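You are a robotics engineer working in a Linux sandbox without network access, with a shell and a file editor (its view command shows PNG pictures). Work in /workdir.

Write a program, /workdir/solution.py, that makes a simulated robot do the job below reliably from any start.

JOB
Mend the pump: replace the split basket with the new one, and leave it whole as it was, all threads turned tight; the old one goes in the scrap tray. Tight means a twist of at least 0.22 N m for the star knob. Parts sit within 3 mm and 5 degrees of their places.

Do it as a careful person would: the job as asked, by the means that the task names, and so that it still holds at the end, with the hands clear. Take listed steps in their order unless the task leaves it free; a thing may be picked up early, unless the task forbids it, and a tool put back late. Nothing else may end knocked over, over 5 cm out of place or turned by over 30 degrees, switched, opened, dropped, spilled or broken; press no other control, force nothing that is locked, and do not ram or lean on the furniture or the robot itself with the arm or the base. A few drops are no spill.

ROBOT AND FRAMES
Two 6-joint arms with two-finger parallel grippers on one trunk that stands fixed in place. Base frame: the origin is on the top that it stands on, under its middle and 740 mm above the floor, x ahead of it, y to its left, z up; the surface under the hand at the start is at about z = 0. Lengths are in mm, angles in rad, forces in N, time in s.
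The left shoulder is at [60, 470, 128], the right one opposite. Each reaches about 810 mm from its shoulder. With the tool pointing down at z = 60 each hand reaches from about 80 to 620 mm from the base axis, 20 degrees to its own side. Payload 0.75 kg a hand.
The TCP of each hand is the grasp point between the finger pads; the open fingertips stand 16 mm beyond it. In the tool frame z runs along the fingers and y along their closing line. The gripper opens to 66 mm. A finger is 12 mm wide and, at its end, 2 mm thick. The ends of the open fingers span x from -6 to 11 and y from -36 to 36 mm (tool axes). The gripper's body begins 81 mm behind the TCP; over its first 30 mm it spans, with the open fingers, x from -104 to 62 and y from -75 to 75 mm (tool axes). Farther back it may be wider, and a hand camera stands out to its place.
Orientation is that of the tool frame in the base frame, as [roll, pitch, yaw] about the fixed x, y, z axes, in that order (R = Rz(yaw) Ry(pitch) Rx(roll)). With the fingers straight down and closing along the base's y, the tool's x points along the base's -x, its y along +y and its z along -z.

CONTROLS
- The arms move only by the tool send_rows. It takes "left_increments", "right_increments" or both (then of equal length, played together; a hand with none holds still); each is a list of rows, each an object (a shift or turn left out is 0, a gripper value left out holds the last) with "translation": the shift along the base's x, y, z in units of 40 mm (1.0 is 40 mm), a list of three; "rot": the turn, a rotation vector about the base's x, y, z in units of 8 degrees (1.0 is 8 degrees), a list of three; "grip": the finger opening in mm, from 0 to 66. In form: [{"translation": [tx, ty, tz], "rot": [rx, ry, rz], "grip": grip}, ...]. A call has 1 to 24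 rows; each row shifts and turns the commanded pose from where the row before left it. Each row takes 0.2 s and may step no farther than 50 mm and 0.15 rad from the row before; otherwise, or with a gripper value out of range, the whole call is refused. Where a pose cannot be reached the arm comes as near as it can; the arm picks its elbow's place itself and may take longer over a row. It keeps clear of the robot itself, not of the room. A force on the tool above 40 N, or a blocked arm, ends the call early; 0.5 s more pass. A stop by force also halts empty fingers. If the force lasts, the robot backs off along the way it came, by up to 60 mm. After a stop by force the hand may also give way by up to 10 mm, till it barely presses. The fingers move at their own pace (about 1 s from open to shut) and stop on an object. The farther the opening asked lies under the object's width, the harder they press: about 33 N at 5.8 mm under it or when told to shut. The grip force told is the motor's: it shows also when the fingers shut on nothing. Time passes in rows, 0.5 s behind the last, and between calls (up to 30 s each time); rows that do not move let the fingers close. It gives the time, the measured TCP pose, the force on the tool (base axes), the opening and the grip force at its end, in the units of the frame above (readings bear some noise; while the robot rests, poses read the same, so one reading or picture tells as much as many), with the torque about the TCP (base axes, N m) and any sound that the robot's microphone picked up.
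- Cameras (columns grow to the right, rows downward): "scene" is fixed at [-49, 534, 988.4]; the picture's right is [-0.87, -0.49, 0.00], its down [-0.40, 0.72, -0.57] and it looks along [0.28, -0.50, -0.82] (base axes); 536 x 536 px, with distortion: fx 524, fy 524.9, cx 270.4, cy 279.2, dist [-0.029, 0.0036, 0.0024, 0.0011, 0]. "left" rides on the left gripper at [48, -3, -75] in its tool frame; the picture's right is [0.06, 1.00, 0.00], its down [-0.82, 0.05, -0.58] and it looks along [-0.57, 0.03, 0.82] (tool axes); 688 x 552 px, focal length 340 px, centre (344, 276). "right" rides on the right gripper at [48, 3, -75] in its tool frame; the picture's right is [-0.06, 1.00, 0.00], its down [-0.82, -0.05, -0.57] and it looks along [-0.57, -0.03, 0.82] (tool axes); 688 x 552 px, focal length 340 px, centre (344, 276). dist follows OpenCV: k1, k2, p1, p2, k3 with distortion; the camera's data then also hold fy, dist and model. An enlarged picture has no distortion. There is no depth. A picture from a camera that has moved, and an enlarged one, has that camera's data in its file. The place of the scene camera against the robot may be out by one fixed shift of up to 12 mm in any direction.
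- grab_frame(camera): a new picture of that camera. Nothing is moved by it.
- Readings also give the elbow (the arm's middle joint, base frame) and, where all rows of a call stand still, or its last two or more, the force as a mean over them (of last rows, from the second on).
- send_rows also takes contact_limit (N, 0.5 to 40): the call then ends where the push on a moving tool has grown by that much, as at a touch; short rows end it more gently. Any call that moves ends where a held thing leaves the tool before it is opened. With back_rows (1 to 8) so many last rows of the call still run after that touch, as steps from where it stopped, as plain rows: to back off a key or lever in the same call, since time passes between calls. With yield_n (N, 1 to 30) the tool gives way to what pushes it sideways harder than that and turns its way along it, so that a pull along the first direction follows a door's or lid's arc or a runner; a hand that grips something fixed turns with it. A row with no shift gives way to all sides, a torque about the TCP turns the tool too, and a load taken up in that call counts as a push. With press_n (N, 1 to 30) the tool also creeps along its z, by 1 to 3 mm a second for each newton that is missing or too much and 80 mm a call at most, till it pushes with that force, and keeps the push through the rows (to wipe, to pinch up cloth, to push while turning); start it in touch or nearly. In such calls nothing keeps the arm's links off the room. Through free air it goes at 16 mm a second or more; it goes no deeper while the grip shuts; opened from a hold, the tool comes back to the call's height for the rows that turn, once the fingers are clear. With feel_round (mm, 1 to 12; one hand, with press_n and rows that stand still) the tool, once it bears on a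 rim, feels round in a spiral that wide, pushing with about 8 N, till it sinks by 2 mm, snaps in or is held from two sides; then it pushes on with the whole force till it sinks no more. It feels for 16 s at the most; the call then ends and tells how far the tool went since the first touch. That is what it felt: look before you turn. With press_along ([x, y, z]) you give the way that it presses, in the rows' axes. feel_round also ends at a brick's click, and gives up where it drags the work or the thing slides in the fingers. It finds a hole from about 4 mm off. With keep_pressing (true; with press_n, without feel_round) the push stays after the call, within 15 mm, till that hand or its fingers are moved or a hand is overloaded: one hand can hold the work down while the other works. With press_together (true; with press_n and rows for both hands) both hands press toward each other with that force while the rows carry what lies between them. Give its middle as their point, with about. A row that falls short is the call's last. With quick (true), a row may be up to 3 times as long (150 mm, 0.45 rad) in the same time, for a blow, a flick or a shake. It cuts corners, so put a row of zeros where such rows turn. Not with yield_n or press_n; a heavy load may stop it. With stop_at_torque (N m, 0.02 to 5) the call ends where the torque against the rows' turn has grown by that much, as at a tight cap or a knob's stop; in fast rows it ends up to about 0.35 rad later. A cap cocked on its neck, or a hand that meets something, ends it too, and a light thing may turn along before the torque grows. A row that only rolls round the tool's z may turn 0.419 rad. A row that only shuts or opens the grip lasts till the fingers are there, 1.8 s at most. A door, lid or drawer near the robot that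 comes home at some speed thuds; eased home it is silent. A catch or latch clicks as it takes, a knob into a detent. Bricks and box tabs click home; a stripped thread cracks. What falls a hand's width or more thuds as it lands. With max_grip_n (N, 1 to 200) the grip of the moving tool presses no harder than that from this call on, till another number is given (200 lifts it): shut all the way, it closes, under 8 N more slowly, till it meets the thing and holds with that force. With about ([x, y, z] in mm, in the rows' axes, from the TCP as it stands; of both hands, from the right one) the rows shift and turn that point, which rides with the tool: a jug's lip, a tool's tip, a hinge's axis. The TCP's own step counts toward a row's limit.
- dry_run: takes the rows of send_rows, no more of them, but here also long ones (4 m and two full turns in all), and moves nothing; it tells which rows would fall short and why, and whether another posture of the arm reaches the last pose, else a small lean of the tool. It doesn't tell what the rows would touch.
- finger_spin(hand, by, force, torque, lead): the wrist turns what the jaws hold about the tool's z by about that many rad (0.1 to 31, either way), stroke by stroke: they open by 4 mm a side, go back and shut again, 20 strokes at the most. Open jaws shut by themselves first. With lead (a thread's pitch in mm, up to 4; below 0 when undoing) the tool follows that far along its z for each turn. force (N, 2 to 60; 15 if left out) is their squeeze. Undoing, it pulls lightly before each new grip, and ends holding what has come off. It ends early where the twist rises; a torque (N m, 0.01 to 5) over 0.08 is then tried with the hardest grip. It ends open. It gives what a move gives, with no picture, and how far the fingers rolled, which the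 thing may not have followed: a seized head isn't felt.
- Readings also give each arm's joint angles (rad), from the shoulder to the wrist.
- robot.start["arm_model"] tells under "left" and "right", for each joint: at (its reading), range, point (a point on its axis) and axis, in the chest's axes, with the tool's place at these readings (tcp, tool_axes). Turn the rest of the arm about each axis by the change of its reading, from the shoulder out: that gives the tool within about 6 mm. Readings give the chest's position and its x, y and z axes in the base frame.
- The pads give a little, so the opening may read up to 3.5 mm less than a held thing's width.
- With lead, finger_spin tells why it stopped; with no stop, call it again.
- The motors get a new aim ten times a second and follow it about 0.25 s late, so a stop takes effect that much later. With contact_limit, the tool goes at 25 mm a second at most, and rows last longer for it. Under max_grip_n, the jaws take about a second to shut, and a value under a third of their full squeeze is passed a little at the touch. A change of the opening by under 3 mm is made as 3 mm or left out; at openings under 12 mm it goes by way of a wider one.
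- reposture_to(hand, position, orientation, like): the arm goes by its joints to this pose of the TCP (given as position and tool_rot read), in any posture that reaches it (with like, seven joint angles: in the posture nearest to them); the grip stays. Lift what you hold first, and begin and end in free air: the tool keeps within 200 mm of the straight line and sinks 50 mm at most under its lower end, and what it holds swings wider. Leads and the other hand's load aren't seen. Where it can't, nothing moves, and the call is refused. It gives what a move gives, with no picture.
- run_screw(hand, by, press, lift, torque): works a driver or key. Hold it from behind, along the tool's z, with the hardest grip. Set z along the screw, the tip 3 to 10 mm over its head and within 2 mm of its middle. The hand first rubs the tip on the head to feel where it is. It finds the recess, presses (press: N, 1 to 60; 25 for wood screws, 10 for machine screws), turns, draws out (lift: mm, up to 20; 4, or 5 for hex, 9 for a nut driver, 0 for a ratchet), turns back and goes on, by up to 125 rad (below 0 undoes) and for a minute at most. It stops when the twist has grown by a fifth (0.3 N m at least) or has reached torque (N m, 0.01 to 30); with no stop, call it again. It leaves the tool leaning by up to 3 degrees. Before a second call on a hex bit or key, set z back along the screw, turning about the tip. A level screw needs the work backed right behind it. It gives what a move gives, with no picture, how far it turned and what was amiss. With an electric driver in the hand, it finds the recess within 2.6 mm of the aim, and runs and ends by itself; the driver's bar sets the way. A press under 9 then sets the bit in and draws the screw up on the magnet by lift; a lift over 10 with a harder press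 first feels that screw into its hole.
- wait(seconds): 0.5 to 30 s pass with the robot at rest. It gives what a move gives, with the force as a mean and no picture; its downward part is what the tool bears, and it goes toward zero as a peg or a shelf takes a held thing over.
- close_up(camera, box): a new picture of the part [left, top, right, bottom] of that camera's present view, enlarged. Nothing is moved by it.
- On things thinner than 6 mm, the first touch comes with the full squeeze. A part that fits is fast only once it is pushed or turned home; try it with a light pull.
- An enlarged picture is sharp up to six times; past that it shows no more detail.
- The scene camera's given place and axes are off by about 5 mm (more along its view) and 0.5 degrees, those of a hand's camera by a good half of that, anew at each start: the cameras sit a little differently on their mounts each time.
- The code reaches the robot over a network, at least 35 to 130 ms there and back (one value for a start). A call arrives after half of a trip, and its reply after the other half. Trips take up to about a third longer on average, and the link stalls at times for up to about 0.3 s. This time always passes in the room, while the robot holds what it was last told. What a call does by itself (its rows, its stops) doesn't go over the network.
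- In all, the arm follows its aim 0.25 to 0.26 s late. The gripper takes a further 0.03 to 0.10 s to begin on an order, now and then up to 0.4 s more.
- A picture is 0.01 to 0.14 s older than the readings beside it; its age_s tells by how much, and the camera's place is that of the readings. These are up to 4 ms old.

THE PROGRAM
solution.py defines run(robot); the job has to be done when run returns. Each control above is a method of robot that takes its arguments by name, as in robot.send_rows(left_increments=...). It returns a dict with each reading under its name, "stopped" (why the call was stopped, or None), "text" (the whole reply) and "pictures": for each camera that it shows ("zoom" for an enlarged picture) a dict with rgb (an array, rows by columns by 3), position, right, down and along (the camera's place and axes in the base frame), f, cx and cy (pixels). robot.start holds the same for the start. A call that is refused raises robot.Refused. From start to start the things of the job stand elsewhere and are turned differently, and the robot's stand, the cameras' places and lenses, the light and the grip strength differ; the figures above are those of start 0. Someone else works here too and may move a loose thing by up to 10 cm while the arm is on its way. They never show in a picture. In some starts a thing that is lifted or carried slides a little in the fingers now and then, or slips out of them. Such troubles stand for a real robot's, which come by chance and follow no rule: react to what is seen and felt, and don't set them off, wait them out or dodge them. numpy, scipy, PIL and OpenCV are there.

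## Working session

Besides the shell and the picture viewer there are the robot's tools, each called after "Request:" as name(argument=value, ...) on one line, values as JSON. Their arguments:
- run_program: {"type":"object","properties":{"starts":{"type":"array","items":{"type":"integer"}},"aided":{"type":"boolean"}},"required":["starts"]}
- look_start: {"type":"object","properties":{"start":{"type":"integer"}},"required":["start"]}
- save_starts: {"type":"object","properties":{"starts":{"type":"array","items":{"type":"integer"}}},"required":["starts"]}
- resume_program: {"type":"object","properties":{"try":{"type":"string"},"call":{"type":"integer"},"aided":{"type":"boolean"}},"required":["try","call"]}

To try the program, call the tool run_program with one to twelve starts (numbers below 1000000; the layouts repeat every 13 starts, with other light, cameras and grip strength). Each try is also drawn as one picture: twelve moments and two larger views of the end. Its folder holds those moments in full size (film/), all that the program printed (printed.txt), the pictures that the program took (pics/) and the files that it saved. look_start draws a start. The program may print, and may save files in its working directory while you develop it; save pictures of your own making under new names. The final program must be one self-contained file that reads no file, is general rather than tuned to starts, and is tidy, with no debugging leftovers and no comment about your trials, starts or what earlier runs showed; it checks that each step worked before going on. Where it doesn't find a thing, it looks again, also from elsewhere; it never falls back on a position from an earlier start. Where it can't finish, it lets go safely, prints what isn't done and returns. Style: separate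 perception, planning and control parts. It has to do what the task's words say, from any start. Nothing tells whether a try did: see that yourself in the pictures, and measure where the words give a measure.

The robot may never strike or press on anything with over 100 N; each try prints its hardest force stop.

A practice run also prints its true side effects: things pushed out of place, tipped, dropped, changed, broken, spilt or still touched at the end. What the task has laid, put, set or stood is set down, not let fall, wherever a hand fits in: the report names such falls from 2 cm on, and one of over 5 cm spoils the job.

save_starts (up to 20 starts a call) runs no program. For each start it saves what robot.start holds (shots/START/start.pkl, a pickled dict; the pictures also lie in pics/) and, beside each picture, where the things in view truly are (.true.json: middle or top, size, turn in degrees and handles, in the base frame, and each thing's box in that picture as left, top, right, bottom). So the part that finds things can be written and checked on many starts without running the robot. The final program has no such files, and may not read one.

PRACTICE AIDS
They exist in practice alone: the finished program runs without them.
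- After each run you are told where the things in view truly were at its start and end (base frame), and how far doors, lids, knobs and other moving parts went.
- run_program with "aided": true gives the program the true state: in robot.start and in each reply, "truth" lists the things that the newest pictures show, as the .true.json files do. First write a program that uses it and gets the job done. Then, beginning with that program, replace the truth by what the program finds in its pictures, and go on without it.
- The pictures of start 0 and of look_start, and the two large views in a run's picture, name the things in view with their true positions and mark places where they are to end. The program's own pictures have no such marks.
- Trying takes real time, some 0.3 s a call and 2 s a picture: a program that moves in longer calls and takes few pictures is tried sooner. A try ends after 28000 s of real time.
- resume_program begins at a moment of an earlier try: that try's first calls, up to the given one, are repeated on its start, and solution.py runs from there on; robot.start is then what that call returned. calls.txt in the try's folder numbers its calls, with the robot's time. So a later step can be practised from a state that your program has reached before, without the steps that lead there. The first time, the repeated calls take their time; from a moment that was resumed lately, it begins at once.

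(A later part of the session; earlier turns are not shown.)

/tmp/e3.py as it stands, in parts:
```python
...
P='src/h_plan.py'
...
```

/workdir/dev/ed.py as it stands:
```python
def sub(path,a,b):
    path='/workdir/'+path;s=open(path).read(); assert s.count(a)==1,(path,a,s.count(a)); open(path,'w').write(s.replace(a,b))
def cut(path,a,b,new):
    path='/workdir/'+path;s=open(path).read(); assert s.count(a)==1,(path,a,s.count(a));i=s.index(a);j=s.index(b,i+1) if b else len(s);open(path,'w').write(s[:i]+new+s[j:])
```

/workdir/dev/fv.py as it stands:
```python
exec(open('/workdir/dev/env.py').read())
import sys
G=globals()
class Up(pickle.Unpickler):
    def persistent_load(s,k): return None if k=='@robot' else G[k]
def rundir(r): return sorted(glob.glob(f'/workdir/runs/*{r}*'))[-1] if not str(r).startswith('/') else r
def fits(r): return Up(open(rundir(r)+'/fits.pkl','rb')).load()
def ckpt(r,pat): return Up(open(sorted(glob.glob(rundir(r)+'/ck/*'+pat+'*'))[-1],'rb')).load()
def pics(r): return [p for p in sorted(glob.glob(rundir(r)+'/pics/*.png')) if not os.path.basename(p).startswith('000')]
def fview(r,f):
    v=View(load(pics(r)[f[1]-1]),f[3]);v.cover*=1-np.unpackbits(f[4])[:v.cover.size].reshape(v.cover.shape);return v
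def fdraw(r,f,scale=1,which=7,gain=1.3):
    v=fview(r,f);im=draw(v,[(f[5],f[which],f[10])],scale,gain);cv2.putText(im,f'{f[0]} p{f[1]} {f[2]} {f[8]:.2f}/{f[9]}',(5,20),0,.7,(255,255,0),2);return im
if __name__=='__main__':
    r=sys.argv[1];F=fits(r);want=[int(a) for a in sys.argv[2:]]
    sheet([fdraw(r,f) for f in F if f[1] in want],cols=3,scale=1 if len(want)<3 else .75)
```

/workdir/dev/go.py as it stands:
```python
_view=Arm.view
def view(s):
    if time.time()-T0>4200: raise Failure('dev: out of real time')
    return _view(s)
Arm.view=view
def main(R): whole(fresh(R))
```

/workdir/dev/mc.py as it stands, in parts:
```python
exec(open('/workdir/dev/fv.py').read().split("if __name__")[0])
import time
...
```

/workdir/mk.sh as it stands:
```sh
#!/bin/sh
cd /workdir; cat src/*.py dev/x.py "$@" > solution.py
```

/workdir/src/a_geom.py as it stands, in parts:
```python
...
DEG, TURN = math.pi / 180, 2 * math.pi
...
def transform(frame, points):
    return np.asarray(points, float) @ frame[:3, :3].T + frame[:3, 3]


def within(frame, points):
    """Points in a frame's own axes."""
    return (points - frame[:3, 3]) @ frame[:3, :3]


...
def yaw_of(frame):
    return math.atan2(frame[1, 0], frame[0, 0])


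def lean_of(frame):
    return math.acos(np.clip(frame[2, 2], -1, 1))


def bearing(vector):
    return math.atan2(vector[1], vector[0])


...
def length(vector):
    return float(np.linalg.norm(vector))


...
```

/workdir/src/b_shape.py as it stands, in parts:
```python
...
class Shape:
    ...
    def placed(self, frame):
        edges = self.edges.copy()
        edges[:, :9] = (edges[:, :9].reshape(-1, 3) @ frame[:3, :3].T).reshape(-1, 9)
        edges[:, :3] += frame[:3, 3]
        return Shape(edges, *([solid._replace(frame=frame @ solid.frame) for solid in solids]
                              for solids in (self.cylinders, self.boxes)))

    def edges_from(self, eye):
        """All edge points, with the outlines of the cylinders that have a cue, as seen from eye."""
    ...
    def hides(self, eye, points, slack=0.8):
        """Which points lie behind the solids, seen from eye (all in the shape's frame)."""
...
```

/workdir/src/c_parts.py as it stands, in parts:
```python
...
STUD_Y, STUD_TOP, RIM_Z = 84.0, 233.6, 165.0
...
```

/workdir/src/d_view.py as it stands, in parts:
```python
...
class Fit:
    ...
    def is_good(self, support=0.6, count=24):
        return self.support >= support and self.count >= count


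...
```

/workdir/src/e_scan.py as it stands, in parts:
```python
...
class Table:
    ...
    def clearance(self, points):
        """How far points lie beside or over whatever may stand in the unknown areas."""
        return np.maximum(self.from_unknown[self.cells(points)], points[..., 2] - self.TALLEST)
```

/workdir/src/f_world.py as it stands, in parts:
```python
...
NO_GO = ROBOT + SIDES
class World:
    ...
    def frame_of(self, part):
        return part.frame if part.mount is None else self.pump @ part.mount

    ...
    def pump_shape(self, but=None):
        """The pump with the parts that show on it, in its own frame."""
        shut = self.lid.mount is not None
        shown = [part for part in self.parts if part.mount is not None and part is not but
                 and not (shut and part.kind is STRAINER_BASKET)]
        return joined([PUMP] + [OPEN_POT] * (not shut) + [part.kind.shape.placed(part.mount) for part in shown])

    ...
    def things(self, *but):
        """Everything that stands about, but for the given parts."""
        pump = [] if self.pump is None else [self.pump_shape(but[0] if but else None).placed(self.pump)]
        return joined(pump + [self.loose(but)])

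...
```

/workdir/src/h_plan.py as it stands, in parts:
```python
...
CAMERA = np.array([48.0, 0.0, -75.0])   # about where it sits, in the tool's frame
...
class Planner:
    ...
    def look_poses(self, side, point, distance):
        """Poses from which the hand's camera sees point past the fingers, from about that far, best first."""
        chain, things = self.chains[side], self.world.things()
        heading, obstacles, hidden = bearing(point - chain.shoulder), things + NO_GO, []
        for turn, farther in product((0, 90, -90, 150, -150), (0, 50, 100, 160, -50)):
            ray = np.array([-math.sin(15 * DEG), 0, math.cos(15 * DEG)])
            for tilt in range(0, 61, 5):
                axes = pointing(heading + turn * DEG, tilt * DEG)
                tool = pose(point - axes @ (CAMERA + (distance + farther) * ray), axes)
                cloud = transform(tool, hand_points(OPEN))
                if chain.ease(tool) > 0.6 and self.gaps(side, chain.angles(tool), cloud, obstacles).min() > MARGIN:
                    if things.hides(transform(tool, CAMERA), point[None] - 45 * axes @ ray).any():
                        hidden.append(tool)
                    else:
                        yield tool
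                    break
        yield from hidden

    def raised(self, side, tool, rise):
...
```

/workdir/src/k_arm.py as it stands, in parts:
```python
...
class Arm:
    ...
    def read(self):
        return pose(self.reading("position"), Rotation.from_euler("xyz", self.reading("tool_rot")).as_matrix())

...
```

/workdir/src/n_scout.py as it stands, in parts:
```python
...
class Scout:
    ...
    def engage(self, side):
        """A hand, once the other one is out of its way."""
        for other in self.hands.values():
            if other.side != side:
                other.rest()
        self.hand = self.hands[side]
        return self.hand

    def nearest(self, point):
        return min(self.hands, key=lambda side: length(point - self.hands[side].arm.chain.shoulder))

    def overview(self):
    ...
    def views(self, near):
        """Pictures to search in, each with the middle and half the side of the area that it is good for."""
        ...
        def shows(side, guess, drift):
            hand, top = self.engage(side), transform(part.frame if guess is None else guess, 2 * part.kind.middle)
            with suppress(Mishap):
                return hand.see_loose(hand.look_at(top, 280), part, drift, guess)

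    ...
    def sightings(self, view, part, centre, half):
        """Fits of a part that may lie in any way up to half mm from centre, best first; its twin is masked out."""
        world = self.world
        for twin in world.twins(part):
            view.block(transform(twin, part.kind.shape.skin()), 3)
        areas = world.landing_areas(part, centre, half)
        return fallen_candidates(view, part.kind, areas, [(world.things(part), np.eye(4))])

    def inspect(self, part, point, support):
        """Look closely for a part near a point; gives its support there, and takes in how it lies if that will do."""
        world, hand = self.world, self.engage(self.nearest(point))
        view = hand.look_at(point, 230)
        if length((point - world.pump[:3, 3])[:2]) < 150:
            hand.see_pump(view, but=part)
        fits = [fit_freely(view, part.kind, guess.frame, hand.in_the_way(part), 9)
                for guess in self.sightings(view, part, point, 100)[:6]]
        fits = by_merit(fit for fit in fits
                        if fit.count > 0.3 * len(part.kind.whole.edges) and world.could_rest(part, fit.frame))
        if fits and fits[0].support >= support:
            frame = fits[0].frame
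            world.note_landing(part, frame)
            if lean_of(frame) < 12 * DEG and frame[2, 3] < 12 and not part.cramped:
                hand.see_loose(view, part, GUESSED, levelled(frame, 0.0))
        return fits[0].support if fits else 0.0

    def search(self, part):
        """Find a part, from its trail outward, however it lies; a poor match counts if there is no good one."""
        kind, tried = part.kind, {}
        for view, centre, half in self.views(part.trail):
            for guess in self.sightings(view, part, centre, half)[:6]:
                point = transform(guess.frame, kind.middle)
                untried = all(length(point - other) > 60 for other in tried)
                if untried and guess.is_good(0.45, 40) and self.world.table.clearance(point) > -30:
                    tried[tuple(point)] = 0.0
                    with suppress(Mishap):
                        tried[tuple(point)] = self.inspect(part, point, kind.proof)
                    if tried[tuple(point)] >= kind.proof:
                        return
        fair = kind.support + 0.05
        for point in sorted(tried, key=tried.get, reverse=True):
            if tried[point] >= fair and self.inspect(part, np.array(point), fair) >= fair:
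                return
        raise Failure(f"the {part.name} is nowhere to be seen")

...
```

```bash
cd /workdir; cat > /tmp/p175.py <<'E'
exec(open('/workdir/dev/fv.py').read().split("if __name__")[0])
def brief(f): return None if f is None else np.round(np.r_[f[:3,3],math.degrees(yaw_of(f)),math.degrees(lean_of(f))],1)
n,J=ckpt('039_start175','0392');W,P=J.world,J.planner
for p in W.parts: print(p.name,brief(W.frame_of(p)),p.mount is not None)
f=[f for f in fits('039_start175') if f[1]==95][0]
v=fview('039_start175',f)
print('eye',v.eye)
k=[k for k in W.knobs if abs(k.frame[0,3]-481)<9][0]
pts=transform(k.frame,k.kind.shape.edges_from(within(k.frame,v.eye))[:,:3])
print(len(pts),'shows',v.shows(pts).sum())
print('pump',W.pump_shape().placed(W.pump).hides(v.eye,pts,-1).sum())
for p in W.parts:
    if p.frame is not None and p is not k: print(p.name,p.kind.shape.placed(p.frame).hides(v.eye,pts,-1).sum())
top=transform(k.frame,2*k.kind.middle)
for side in P.chains:
    for t in list(P.look_poses(side,top,280))[:12]:
        eye=transform(t,CAMERA)
        print(side,np.round(t[:3,3]),round(lean_of(t)/DEG),round(bearing(-t[:3,0])/DEG),'hid',W.things(k).hides(eye,pts,-1).mean().round(2))
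E
python3 /tmp/p175.py; grep -n "PUMP = " -B22 -A22 src/c_parts.py
```

```text
star knob [ 481.8  -78.1    0.  -115.1    0. ] False
star knob [ 281.3 -358.7    0.   -82.7    0. ] False
clamp bar [268.9 -30.8 209.    3.3   0. ] True
strainer lid [268.6 -29.9 158.  -86.1   0. ] True
split basket [405.1 185.9   4.5 -39.1   0.7] False
new basket [269.2 -27.8  53.  -86.    0. ] True
scrap tray [402.7 184.7   0.   -0.9   0. ] False
eye [ 251.94 -283.09  239.92]
130 shows 130
pump 126
star knob 0
split basket 0
scrap tray 0
left [369.  69. 190.] 140 -52 hid 0.0
left [379.  56. 270.] 155 -52 hid 0.0
left [355.  86. 316.] 155 -52 hid 0.0
right [ 316. -232.  218.] 140 43 hid 0.82
right [ 369. -183.  348.] 165 43 hid 0.0
19-    tangent /= np.linalg.norm(tangent, axis=1)[:, None]
20-    return curve(outline(angle) + UP * z, tangent, np.cross(tangent, UP), cue)
21-
22-
23-def stud(y):
24-    return (cylinder(6.5, 170, 208.7, (0, y), ANY) + ring(6.5, 208.7, ANY, 12, (0, y))
25-            + cylinder(4, 208.7, STUD_TOP - 1, (0, y), ANY) + ring(3.1, STUD_TOP, ANY, 10, (0, y)))
26-
27-
28-KNOB = star(26.9, ANY) + star(15.1, RED) + cylinder(18, 14, 27.5) + cylinder(10.7, 0, 13, cue=RED)
29-BAR = (rectangle(100, 13, 14, ANY, 5) + box((-100, -13, 0), (100, 13, 14))
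30-       + joined(ring(4.8, 14, ANY, 12, (s * STUD_Y, 0), hole=True) for s in (-1, 1)))
31-LID = (ring(65.9, 13.4, ANY, 72) + ring(47.9, 13.4, ANY, 48) + cylinder(66, 6, 13.4) + cylinder(52, 0, 6)
32-       + cylinder(42, 13, 29) + cylinder(17.6, 32, 51, cue=ANY) + ring(17.6, 51, ANY, 24))
33-BASKET = (ring(51, 100, ANY, 60) + ring(39.7, 100, BRIGHT, 48, hole=True) + rectangle(19.7, 4.6, 126, ANY, 3, 2)
34-          + joined(line((s * 22, t * 4.1, 99.5), (s * 38, t * 4.1, 99.5), (0, t, 0), BRIGHT, 2.5)
35-                   for s in (-1, 1) for t in (-1, 1))
36-          + box((-20, -4.6, 97), (20, 4.6, 126)) + cylinder(51, 96, 99.5) + cylinder(41, 0, 96))
37-TRAY_WALL = box((70, -74.5, 0), (74.5, 74.5, 25)) + box((72, -79, 25), (79, 79, TRAY_RIM))
38-TRAY = (rectangle(80, 80, TRAY_RIM, YELLOW, 7, 10) + rectangle(74.5, 74.5, 1, YELLOW, 7, 10)
39-        + box((-74.5, -74.5, 0), (74.5, 74.5, TRAY_FLOOR))
40-        + joined(TRAY_WALL.placed(upright(0, 0, 0, side * TURN / 4)) for side in range(4)))
41:PUMP = (ring(27, 174.4, BRIGHT, 36, (97.9, 0)) + ring(16.7, 174.4, BRIGHT, 24, (97.9, 0), hole=True)
42-        + stud(STUD_Y) + stud(-STUD_Y) + cylinder(27, 140, 174, (97.9, 0)) + cylinder(67, 0, RIM_Z, bore=54)
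43-        + box((-12, 66, 145), (12, 96, RIM_Z)) + box((-12, -96, 145), (12, -66, RIM_Z))
44-        + box((-90, -28, 60), (-60, 28, 135)) + box((60, -72, 0), (130, 72, 150)) + box((130, -62, 0), (236, 62, 160)))
45-OPEN_POT = ring(67, RIM_Z, ANY, 72)
46-
47-# With the sides that show once a part has fallen over
48-WHOLE_KNOB = (KNOB + star(26.9, RED) + ring(10.7, 0, RED, 30) + ring(4.2, 0, BRIGHT, 24, hole=True)
49-              + cylinder(18.5, 15, 27, cue=RED))
50-WHOLE_BASKET = (Shape(BASKET.edges, boxes=BASKET.boxes) + cylinder(51, 96, 99.5)
51-                + ring(51, 96, ANY, 60) + ring(34.5, 0, ANY, 48)
52-                + joined(cylinder(35.2 + z / 10, z, z + 12, cue=ANY) for z in range(0, 96, 12))
53-                + joined(line((s * 20, t * 4.6, 102), (s * 20, t * 4.6, 124), (s, t, 0), ANY, 2)
54-                         for s in (-1, 1) for t in (-1, 1)))
55-
56-
57-@dataclass(frozen=True, eq=False)
58-class Kind:
59-    """What a loose part looks like and how it is held."""
60-    shape: Shape
61-    period: float          # the turn after which it looks the same; 0 for a round one
62-    handle: float = 0.0    # the height on it at which the pads take it
63-    depth: float = 0.0     # the tool's z there
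```

```bash
cd /workdir; awk '$1>=186 && $1<=202' runs/039_start175/notes.txt | cut -c1-200 | head -40; cat src/z_main.py; sed -n 200,420p src/m_hand.py
```

```text
 189     lowered -0.4 p [ 281.8 -358.    24.9] [ 1.6  1.6 -0.4  0.4 -0.6  0. ] F [-1.8, -0.9, 15.0] tw -0.05 w 37.8 29.4
 192      WATCH star knob [481. -78.  15.] -> [ 281. -359.   15.] -82.0 0
 193      match right (4, 2) 0.91/87 [-0.8 -0.7  0.6 -0.1  0.1  0.7] pic 38
 193     ->  [ 281.3 -358.7    0.   -82.7    0. ] err [-1.5  2.3 -0.8  1.6  0.2 -0.5]
 193    star knob believed [ 281.3 -358.7   13.4  -82.7    0. ] true [([281.0, -359.0, 15.0], -82.0, 0), ([481.0, -78.0, 15.0], -114.0, 0)]
 193  ===== clamp bar table t 582.2 real 792
 194    plan right tilt 4 cost 33 None
 194    # find pump
 194     !! Mishap find_pump the right hand can't get a look
 194   # EMPTY HAND
 196   # TRACK clamp bar
 196    # find pump
 197     swept right 2 p [242.1 -90.6 366.5] [ 1.  -0.7  1.3  0.1  0.1 -0.3] F [0.3, -0.1, 0.5] tw 0.01 w 65.8 0.0
 198      match right (1.5, 0.5) 0.60/314 [ 1.3  1.7  0.1  0.  -0.  -0.2] pic 40
 198     ->  [269.4 -30.8   0.  -86.2   0. ] err [-3.1  2.4 -0.7  1.   0.9  1.5]
 198    pump [269.4 -30.8   0.  -86.2   0. ] true [([266.0, -30.0, 184.0], -85.0, 0)] [([272.0, -103.0, 117.0], -85.0, 0)]
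 198    # SEARCH clamp bar
 199     swept right 1 p [245.2 -84.  315.1] [ 0.4 -1.9  3.7  0.   0.1  0.3] F [-3.0, -5.7, -4.9] tw 0.01 w 65.8 0.1
 200     sightings [268.7 -31.9   0. ] 250 pic 41 0.96/89 [269.9 -30.  215.7   4.1   1.6] | 0.82/114 [504.5 201.1  24.7  80.5  13. ] | 0.80/108 [502.5 187.   27.3  84.    8.9]
 201      swept right 1 p [248.9 -74.6 355.2] [ 0.2 -0.2  0.3  0.1  0.2 -0. ] F [0.5, 0.7, -0.2] tw -0.00 w 65.8 0.1
 202       match right (1.5, 0.5) 0.55/287 [-0.7 -0.2 -0.1 -0.1  0.   0.1] pic 42
 202      ->  [269.  -30.8   0.  -86.2   0. ] err [-2.7  2.2 -0.8  1.   0.9  1.4]
 202      sightings [269.9 -30.  215.7] 100 pic 42 0.95/97 [271.3 -34.3 223.2   5.1   3.5] | 0.63/106 [264.1 -44.5 240.3  10.7  10.9] | 0.57/114 [377.6  68.2 233.5  39.5  11.5]
 202      fit free 0.94/97 [-1.2  1.5 -2.8  2.  -2.  -1.1] pic 42
 202      fit free 0.61/105 [ 0.2 -0.6  1.2 -1.3  0.3  0.5] pic 42
 202      fit free 0.58/114 [ 1.3  1.3 -1.3 -0.3 -0.5  0. ] pic 42
 202     INSPECT True 0.94 mount
 202     clamp bar believed [270.1 -32.8 220.4   4.    1.3] true [([266.0, -30.0, 216.0], 6.0, 0)]
 202   clamp bar believed [270.1 -32.8 220.4   4.    1.3] true [([266.0, -30.0, 216.0], 6.0, 0)]


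# =============================================================================
# Control: the job
# =============================================================================


class Job:
    def __init__(self, robot):
        self.world = world = World()
        arms = [Arm(robot, side) for side in ("left", "right")]
        self.planner = Planner(world, {arm.side: arm.chain for arm in arms})
        self.hands = {arm.side: Hand(arm, world, self.planner) for arm in arms}
        self.scout = Scout(robot, world, self.hands)
        self.steps = ([(part, ANYWHERE) for part in world.knobs + [world.bar, world.lid]] + [(world.old, TRAY_PLACE)]
                      + [(part, SEAT) for part in [world.new, world.lid, world.bar] + world.knobs])

    def run(self):
        self.prepare()
        self.work()
        self.scout.review()
        if not self.is_in_tray(self.world.old):
            self.steps.append((self.world.old, TRAY_PLACE))
            self.work()

    def work(self):
        while self.steps:
            self.bring(*self.steps[0])
            self.steps.pop(0)

    def prepare(self):
        self.scout.survey()
        for swings, spacing in (((45, 0), SPACING), ((90, 20), SPACING), ((), LEAST_SPACING)):
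            self.scout.map_table(swings)
            self.planner.spacing = spacing
            if self.planner.keep_berths():
                return
        raise Failure("there is no room on the table for the parts")

    def bring(self, part, goal):
        """Carry a part, and put right what goes wrong, till it is seen at its goal."""
        trouble = None
        for _ in range(12):
            try:
                if trouble is not None:
                    self.empty_hand(part)
                    self.scout.track(part)
                    trouble = None
                else:
                    self.carry(part, goal)
                if self.has_arrived(part, goal):
                    return
            except Mishap as mishap:
                print(f"While bringing the {part.name} to the {goal}: {mishap}.")
                trouble = mishap
        raise Failure(str(trouble or f"the {part.name} does not come to rest at its place"))

    def plan(self, part, goal):
        """The way to carry a part; failing one, all is looked at again, and then any spot and hold will do."""
        way = self.planner.carry(part, goal)
        if way is None:
            self.scout.take_stock()
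            self.scout.map_table((70, 35, 0))
            way = self.planner.carry(part, goal)
        if way is None:
            self.planner.spacing, part.cramped = LEAST_SPACING, True
            way = self.planner.carry(part, goal)
        if way is None:
            raise Failure(f"no hand can bring the {part.name} to the {goal}")
        return way

    def carry(self, part, goal):
        """Take a part to its goal, or a stage toward it."""
        scout = self.scout
        scout.review()
        side = self.plan(part, goal).side
        if goal == TRAY_PLACE:
            scout.find(self.world.tray)
        if goal == SEAT or part.mount is not None:
            scout.find_pump(side)
        if part.mount is None:
            scout.find(part, side)
        way = self.plan(part, goal)
        hand, fallen = scout.engage(way.side), part.fallen
        if goal == SEAT and part.kind is STAR_KNOB and part.mount is not None and not part.tight:
            hand.screw_home(part, False)
        else:
            hand.take(part, way.hold)
        if hand.part is not None:
            self.put(hand, way.goal, way.relay)
            if fallen:
                scout.track(part)
            elif way.goal != SEAT:
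                hand.see_closely(part)

    def put(self, hand, goal, place=None):
        """Bring the held part to a place at its goal, planning anew where things have been moved meanwhile."""
        for _ in range(3):
            options = self.planner.places(hand.side, hand.part, hand.hold, goal) if place is None else [(0.0, place)]
            place = hand.hover([frame for _, frame in options], goal == SEAT)
            if not self.scout.review():
                break
            place = None
        else:
            raise Mishap("things don't stay where they are")
        if goal == SEAT:
            hand.fit_on(place)
        else:
            hand.set_down(place)

    def empty_hand(self, part):
        hand = self.scout.hand
        hand.come_clear(part)
        if hand.part is not None:
            self.put(hand, ANYWHERE)

    def has_arrived(self, part, goal):
        if goal == SEAT:
            return part.mount is not None and (part.tight or part.kind is not STAR_KNOB) and self.is_seated(part)
        if part.frame is None or goal == ANYWHERE:
            return part.frame is not None and not part.fallen
        if length((part.frame - self.world.tray.frame)[:2, 3]) < 110:
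            self.scout.find(self.world.tray, self.scout.hand.side)
        return self.is_in_tray(part)

    def is_in_tray(self, part):
        middle = within(self.world.tray.frame, transform(part.frame, part.kind.middle))
        return np.abs(middle[:2]).max() < 40 and middle[2] < 72

    def is_seated(self, part):
        """Look at how a part sits on the pump."""
        if not self.scout.sees_on_pump(part):
            raise Mishap(f"the {part.name} is not on the pump")
        miss = difference(part.mount, part.seat)
        turn = wrap(yaw_of(part.mount) - yaw_of(part.seat), part.kind.period) if part.kind.flat else 0.0
        if length(miss[:2]) > 4.5 or abs(miss[2]) > 2.8 or max(lean_of(part.mount), abs(turn)) > 4 * DEG:
            return False
        part.mount, part.berth = levelled(part.mount, part.seat[2, 3]), None
        return True

    def leave(self):
        """Set down what is still held and take the hands away."""
        for _ in range(3 if self.steps and self.scout.hand is not None else 0):
            with suppress(Mishap, Failure):
                self.empty_hand(self.steps[0][0])
                break
        for hand in self.hands.values():
            with suppress(Mishap, Failure):
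                hand.rest()


def run(robot):
    job = Job(robot)
    try:
        job.run()
    except (Failure, Mishap) as trouble:
        print(f"Stopped: {trouble}.")
        print("Not done: " + "; ".join(f"{part.name} to the {goal}" for part, goal in job.steps) + ".")
    job.leave()
        if rise > 5:
            self.lift(rise, on_pump and rise > 28)
        self.view()

    # --- putting ---

    def over(self, frame, height):
        """The tool pose that holds the part so high over frame."""
        return shifted(frame, UP * height) @ inverse(self.hold)

    def height_over(self, frame):
        return (self.arm.tool @ self.hold)[2, 3] - frame[2, 3]

    def lower(self, frame, beyond):
        """Lower the held part toward frame, and up to beyond mm past it, till it bears; gives its height over frame."""
        height = aim = self.height_over(frame)
        while aim > -beyond and height - aim < 4 + np.clip(height - 1, 0, 3):
            aim = min(aim, height + 2) - 3
            self.arm.glide(self.over(frame, aim), 4, free=False)
            height = self.height_over(frame)
        return height

    def let_go(self):
        """Open the fingers; gives where the part was."""
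        frame, part = self.arm.tool @ self.hold, self.part
        self.arm.relax()
        self.arm.grip(min(OPEN, max(self.arm.opening + 16, opening_for(part))))
        self.part, self.hold, self.arm.load, part.trail = None, None, 0.0, frame[:3, 3]
        return frame

    def withdraw(self):
        self.arm.glide(backed(self.arm.tool))

    def hover(self, places, on_pump):
        """Carry the held part to over the first of the places to which there is a way; gives that one."""
        for frame in places[:12]:
            route = self.way_to(self.over(frame, lift_for(self.part, on_pump) + (0 if on_pump else frame[2, 3])))
            if route:
                self.arm.sweep(route)
                return frame
        raise Mishap(f"the {self.side} hand can't get to a place for the {self.part.name}")

    def set_down(self, frame):
        """Stand the held part on the table or in the tray."""
        part = self.part
        self.view()
        self.arm.glide(self.over(frame, 12))
        if not -14 < self.lower(frame, 22) < 10:
            self.world.table.rule_out(frame[:3, 3])
            raise Mishap(f"the {part.name} finds no stand there")
        part.frame = levelled(self.let_go(), frame[2, 3])
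        self.withdraw()

    def fit_on(self, frame):
        """Put the held part on the pump."""
        arm, world, part, kind = self.arm, self.world, self.part, self.part.kind
        mount = shifted(inverse(world.pump) @ frame, UP * THREAD * (kind is STAR_KNOB))
        self.see_pump(self.view(), (NUDGED, MOVED))
        for offset in PROBES:
            arm.settle(self.over(world.pump @ mount, self.height_over(world.pump @ mount)), 3.0, tries=1)
            arm.glide(self.over(world.pump @ mount, kind.entry + 5), 8)
            self.see_pump(self.view())
            frame = shifted(world.pump @ mount, level_axes(arm.tool)[:, :2] @ offset * 1.4 * kind.play)
            arm.settle(self.over(frame, kind.entry + 3), 0.7 * kind.play, self.hold[:3, 3])
            if self.lower(frame, 8) < min(4.0, 0.6 * kind.entry):
                part.mount = mount
                if kind is not STAR_KNOB:
                    self.let_go()
                    return self.withdraw()
                if Knobwork(self, part, arm.tool[:3, :3]).takes_thread():
                    return self.screw_home(part, True)
        raise Mishap(f"the {part.name} does not go into its place")

    def screw_home(self, knob, on_thread):
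        """Screw down a knob that is on its stud; if it turns out not to be on the thread, it is left in the hand."""
        holds = self.planner.holds(self.side, knob, self.world.frame_of(knob), True)
        if not holds:
            raise Mishap("the star knob is out of reach")
        work = Knobwork(self, knob, self.reach(knob, holds[0][1]))
        if on_thread or not work.comes_off():
            work.screw()
            self.withdraw()


class Knobwork:
    """A hand at a knob on its stud.  Its turn counts clockwise from above, from the tool axes of the grasp."""

    def __init__(self, hand, knob, axes):
        self.hand, self.arm, self.world, self.knob, self.axes = hand, hand.arm, hand.world, knob, axes
        self.swing = hand.planner.swing(hand.side, self.world.frame_of(knob), axes)
        self.unseen = 0.0   # how far the knob has been turned since the last look at it

    @property
    def turn(self):
        return wrap(bearing(self.axes[:, 1]) - bearing(self.arm.tool[:3, 1]))

    def grasp(self, turn):
        return grasp_of(STAR_KNOB, self.world.frame_of(self.knob), turn_z(-turn) @ self.axes)

    def spin(self, turn, pace=0.41, press=0.0, **options):
        """Bring the hand round the knob's axis to a turn; tells whether a torque limit ended that."""
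        if hangs_straight(self.axes):
            return self.arm.roll(turn - self.turn, pace, **options)
        return self.arm.orbit(self.world.frame_of(self.knob)[:3, 3], turn - self.turn, pace, press, **options)

    def look(self):
        """Correct the pump's place by the knob's."""
        knob, before = self.knob, self.knob.mount
        if not self.hand.see_mount(self.hand.view(), knob, spread(1.5, 1.5, 2, 0.1, 0.1, 12)):
            raise Mishap("the star knob is not where it was")
        shift = self.world.pump[:3, :3] @ (knob.mount - before)[:3, 3]
        self.world.pump = shifted(self.world.pump, shift * (1, 1, 0))
        knob.mount = upright(*before[:2, 3], knob.mount[2, 3], yaw_of(knob.mount))
        self.unseen = 0.0

    def regrip(self, turn):
        """Let go and bring the open fingers round to a turn."""
        self.spin(turn, grip=opening_for(self.knob))
        if self.unseen > 1.5 * TURN:
            self.look()
        self.arm.settle(self.grasp(turn), 1.3, tries=3)

    def stroke(self, turn, force, limit, pace=0.41, press=0.0):
        """Grip the knob and go to a turn, or till the twist has grown by limit; gives the angle and whether it has."""
        knob, before = self.knob, self.turn
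        stiff = self.spin(turn, pace, press, grip=0, max_grip_n=force, stop_at_torque=limit)
        if abs(self.arm.opening - STAR_KNOB.width) > 4.5:
            raise Mishap("the fingers missed the star knob")
        angle = self.turn - before
        height = np.clip(knob.mount[2, 3] - angle * PITCH / TURN, KNOB_Z, KNOB_Z + THREAD)
        knob.mount = levelled(knob.mount @ upright(0, 0, 0, -angle), height)
        centred = length((self.arm.tool - self.grasp(self.turn))[:2, 3]) < 3
        self.unseen += abs(angle) if centred else math.inf
        return abs(angle), stiff

    def comes_off(self):
        """Draw the knob up with a grip too faint to lift the pump; tells whether it is still in the fingers then."""
        hand, arm, knob = self.hand, self.arm, self.knob
        start, hold = arm.tool, hand.clasp(knob, FAINT)
        with suppress(Mishap):
            for rise in (27, 33):
                if arm.tool[2, 3] < start[2, 3] + 23:
                    arm.glide(shifted(start, UP * rise), 5, free=False)
        if arm.tool[2, 3] > start[2, 3] + 21 and arm.opening > STAR_KNOB.width - 3:
            hand.adopt(knob, hold)
            arm.grip(0, FIRM)
            return True
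        arm.grip(opening_for(self.knob))
        self.unseen = math.inf
        return False

    def takes_thread(self):
        """Start the held knob, pressed on its stud, on the thread; where it doesn't take, it ends held over it."""
        self.hand.part = None
        self.stroke(0.6, FIRM, TIGHT, 0.2, 2.0)
        self.arm.relax()
        return not self.comes_off()

    def unscrew(self):
        """Turn the knob off its stud, so that it comes free in the middle of the final stroke; ends holding it."""
        final = min(self.swing, 1.6)
        left = (KNOB_Z + THREAD - self.knob.mount[2, 3]) / PITCH * TURN + final / 2
        if left < 1.5 * TURN and self.comes_off():
            return
        turned = 0.0
        while turned < 2.5 * THREAD / PITCH * TURN:
            start, last = min(left, self.swing), left < max(self.swing, final + 0.1)
            self.regrip(start)
            angle, stiff = self.stroke(0.0 if last else max(-self.swing, start - left + final),
                                       *((STRONG, 2.0) if turned < 2 else (LIGHT, TIGHT)))
            turned, left = turned + max(angle, 0.5), left - angle
            if last or stiff:
                if self.comes_off():
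                    return
                left = max(left, final)
        raise Mishap("the star knob does not come off")

    def screw(self):
        """Turn the knob down its thread and tighten it."""
        turned = 0.0
        while turned < 1.6 * THREAD / PITCH * TURN:
            self.regrip(-self.swing)
            left = (self.knob.mount[2, 3] - KNOB_Z) / PITCH * TURN
            angle, stiff = self.stroke(self.swing, MEDIUM, SNUG, 0.41 if left > 2 * self.swing + 0.5 else 0.11)
            turned += max(angle, 0.5)
            if (stiff or self.arm.twist > SNUG) and self.tighten():
                self.knob.mount, self.knob.tight = levelled(self.knob.mount, KNOB_Z), True
                return
        raise Mishap("the star knob does not go tight")

    def tighten(self):
        """Turn the knob slowly, grip by grip, till it stands the due twist; gives up if it still runs freely."""
        arm = self.arm
        self.unseen = math.inf
        for _ in range(6):
            self.regrip(0.0)
            arm.grip(0, FIRM)
            twists = [0.0]
            while len(twists) <= 10 and twists[-1] < TIGHT:
                arm.roll(0.03)
                twists.append(arm.twist)
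            if len(twists) <= 7:
                arm.grip(opening_for(self.knob))
                return True
            if max(twists[-3:]) < SNUG:
                break
        return False
```

```bash
cd /workdir; python3 - <<'E'
exec(open('dev/ed.py').read())
sub('src/h_plan.py','''        heading, obstacles, hidden = bearing(point - chain.shoulder), things + NO_GO, []
        for turn, farther in product((0, 90, -90, 150, -150), (0, 50, 100, 160, -50)):
            ray = np.array([-math.sin(15 * DEG), 0, math.cos(15 * DEG)])
            for tilt''','''        heading, obstacles, hidden = bearing(point - chain.shoulder), things + NO_GO, []
        ray = np.array([-math.sin(15 * DEG), 0, math.cos(15 * DEG)])
        halo = np.array([(0, 0, 0), (1, 0, 0), (-1, 0, 0), (0, 1, 0), (0, -1, 0)]) * (25 if point[2] < RIM_Z else 0)
        for turn, farther in product((0, 90, -90, 150, -150), (0, 50, 100, 160, -50)):
            for tilt''')
sub('src/h_plan.py','''                    if things.hides(transform(tool, CAMERA), point[None] - 45 * axes @ ray).any():
                        hidden.append(tool)
                    else:
                        yield tool
                    break
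        yield from hidden
''','''                    share = things.hides(transform(tool, CAMERA), point + (halo - 45 * ray) @ axes.T).mean()
                    if share:
                        hidden.append((share, tool))
                    else:
                        yield tool
                    break
        yield from (tool for _, tool in sorted(hidden, key=lambda option: option[0]))
''')
E
cat dev/env.py | head -20; python3 /tmp/p175.py | tail -6
```

```text
import glob
for _f in sorted(glob.glob('/workdir/src/*.py'))+['/workdir/dev/dbg.py','/workdir/dev/bundle.py']:
    exec(compile(open(_f).read(),_f,'exec'))
scrap tray 0
left [369.  69. 190.] 140 -52 hid 0.0
left [379.  56. 270.] 155 -52 hid 0.0
left [355.  86. 316.] 155 -52 hid 0.0
right [ 369. -183.  348.] 165 43 hid 0.0
right [ 316. -232.  218.] 140 43 hid 0.82
```

```bash
cd /workdir; python3 - <<'E'
exec(open('dev/ed.py').read())
sub('src/n_scout.py','''    def nearest(self, point):
        return min(self.hands, key=lambda side: length(point - self.hands[side].arm.chain.shoulder))
''','''    def nearest(self, point, sides=None):
        return min(sides or self.hands, key=lambda side: length(point - self.hands[side].arm.chain.shoulder))
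''')
sub('src/n_scout.py','''    def inspect(self, part, point, support):
        """Look closely for a part near a point; gives its support there, and takes in how it lies if that will do."""
        world, hand = self.world, self.engage(self.nearest(point))
''','''    def inspect(self, part, side, point, support):
        """Look closely for a part near a point; gives its support there, and takes in how it lies if that will do."""
        world, hand = self.world, self.engage(side)
''')
sub('src/n_scout.py','''        kind, tried = part.kind, {}
        for view, centre, half in self.views(part.trail):
            for guess in self.sightings(view, part, centre, half)[:6]:
                point = transform(guess.frame, kind.middle)
                untried = all(length(point - other) > 60 for other in tried)
                if untried and guess.is_good(0.45, 40) and self.world.table.clearance(point) > -30:
                    tried[tuple(point)] = 0.0
                    with suppress(Mishap):
                        tried[tuple(point)] = self.inspect(part, point, kind.proof)
                    if tried[tuple(point)] >= kind.proof:
                        return
        fair = kind.support + 0.05
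        for point in sorted(tried, key=tried.get, reverse=True):
            if tried[point] >= fair and self.inspect(part, np.array(point), fair) >= fair:
                return
''','''        kind, tried = part.kind, []
        for view, centre, half in self.views(part.trail):
            before = list(tried)
            for guess in self.sightings(view, part, centre, half)[:6]:
                point, support = transform(guess.frame, kind.middle), 0.0
                used = [side for _, side, other in tried if length(point - other) < 60]
                if (len(used) < 1 + (guess.support >= kind.proof) and guess.is_good(0.45, 40)
                        and self.world.table.clearance(point) > -30):
                    side = self.nearest(point, set(self.hands) - set(used))
                    with suppress(Mishap):
                        support = self.inspect(part, side, point, kind.proof)
                    if support >= kind.proof:
                        return
                    tried.append((support, side, point))
        fair = kind.support + 0.05
        for support, side, point in sorted(tried, key=lambda trial: -trial[0]):
            if support >= fair and self.inspect(part, side, point, fair) >= fair:
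                return
''')
sub('src/n_scout.py','''            before = list(tried)
''','')
E
grep -n "inspect" src/*.py dev/*.py | grep -v "^src/n_scout" | cut -c1-200
```

```text
dev/x.py:125:trace(Scout,'inspect',lambda s,r,part,p,sup:(note('INSPECT',r>=sup,'%.2f'%r,'mount' if part.mount is not None else 'fallen' if part.fallen else 'standing'),_believed(s,r,part)))
```

```bash
cd /workdir; sed -i "s/trace(Scout,'inspect',lambda s,r,part,p,sup:/trace(Scout,'inspect',lambda s,r,part,side,p,sup:/" dev/x.py; awk 'length>120{print FILENAME": "FNR}' src/*.py; ./mk.sh dev/go.py; python3 -m pyflakes solution.py 2>/dev/null | head; cp -r src bak/src_040
```

```text
(no output)
```

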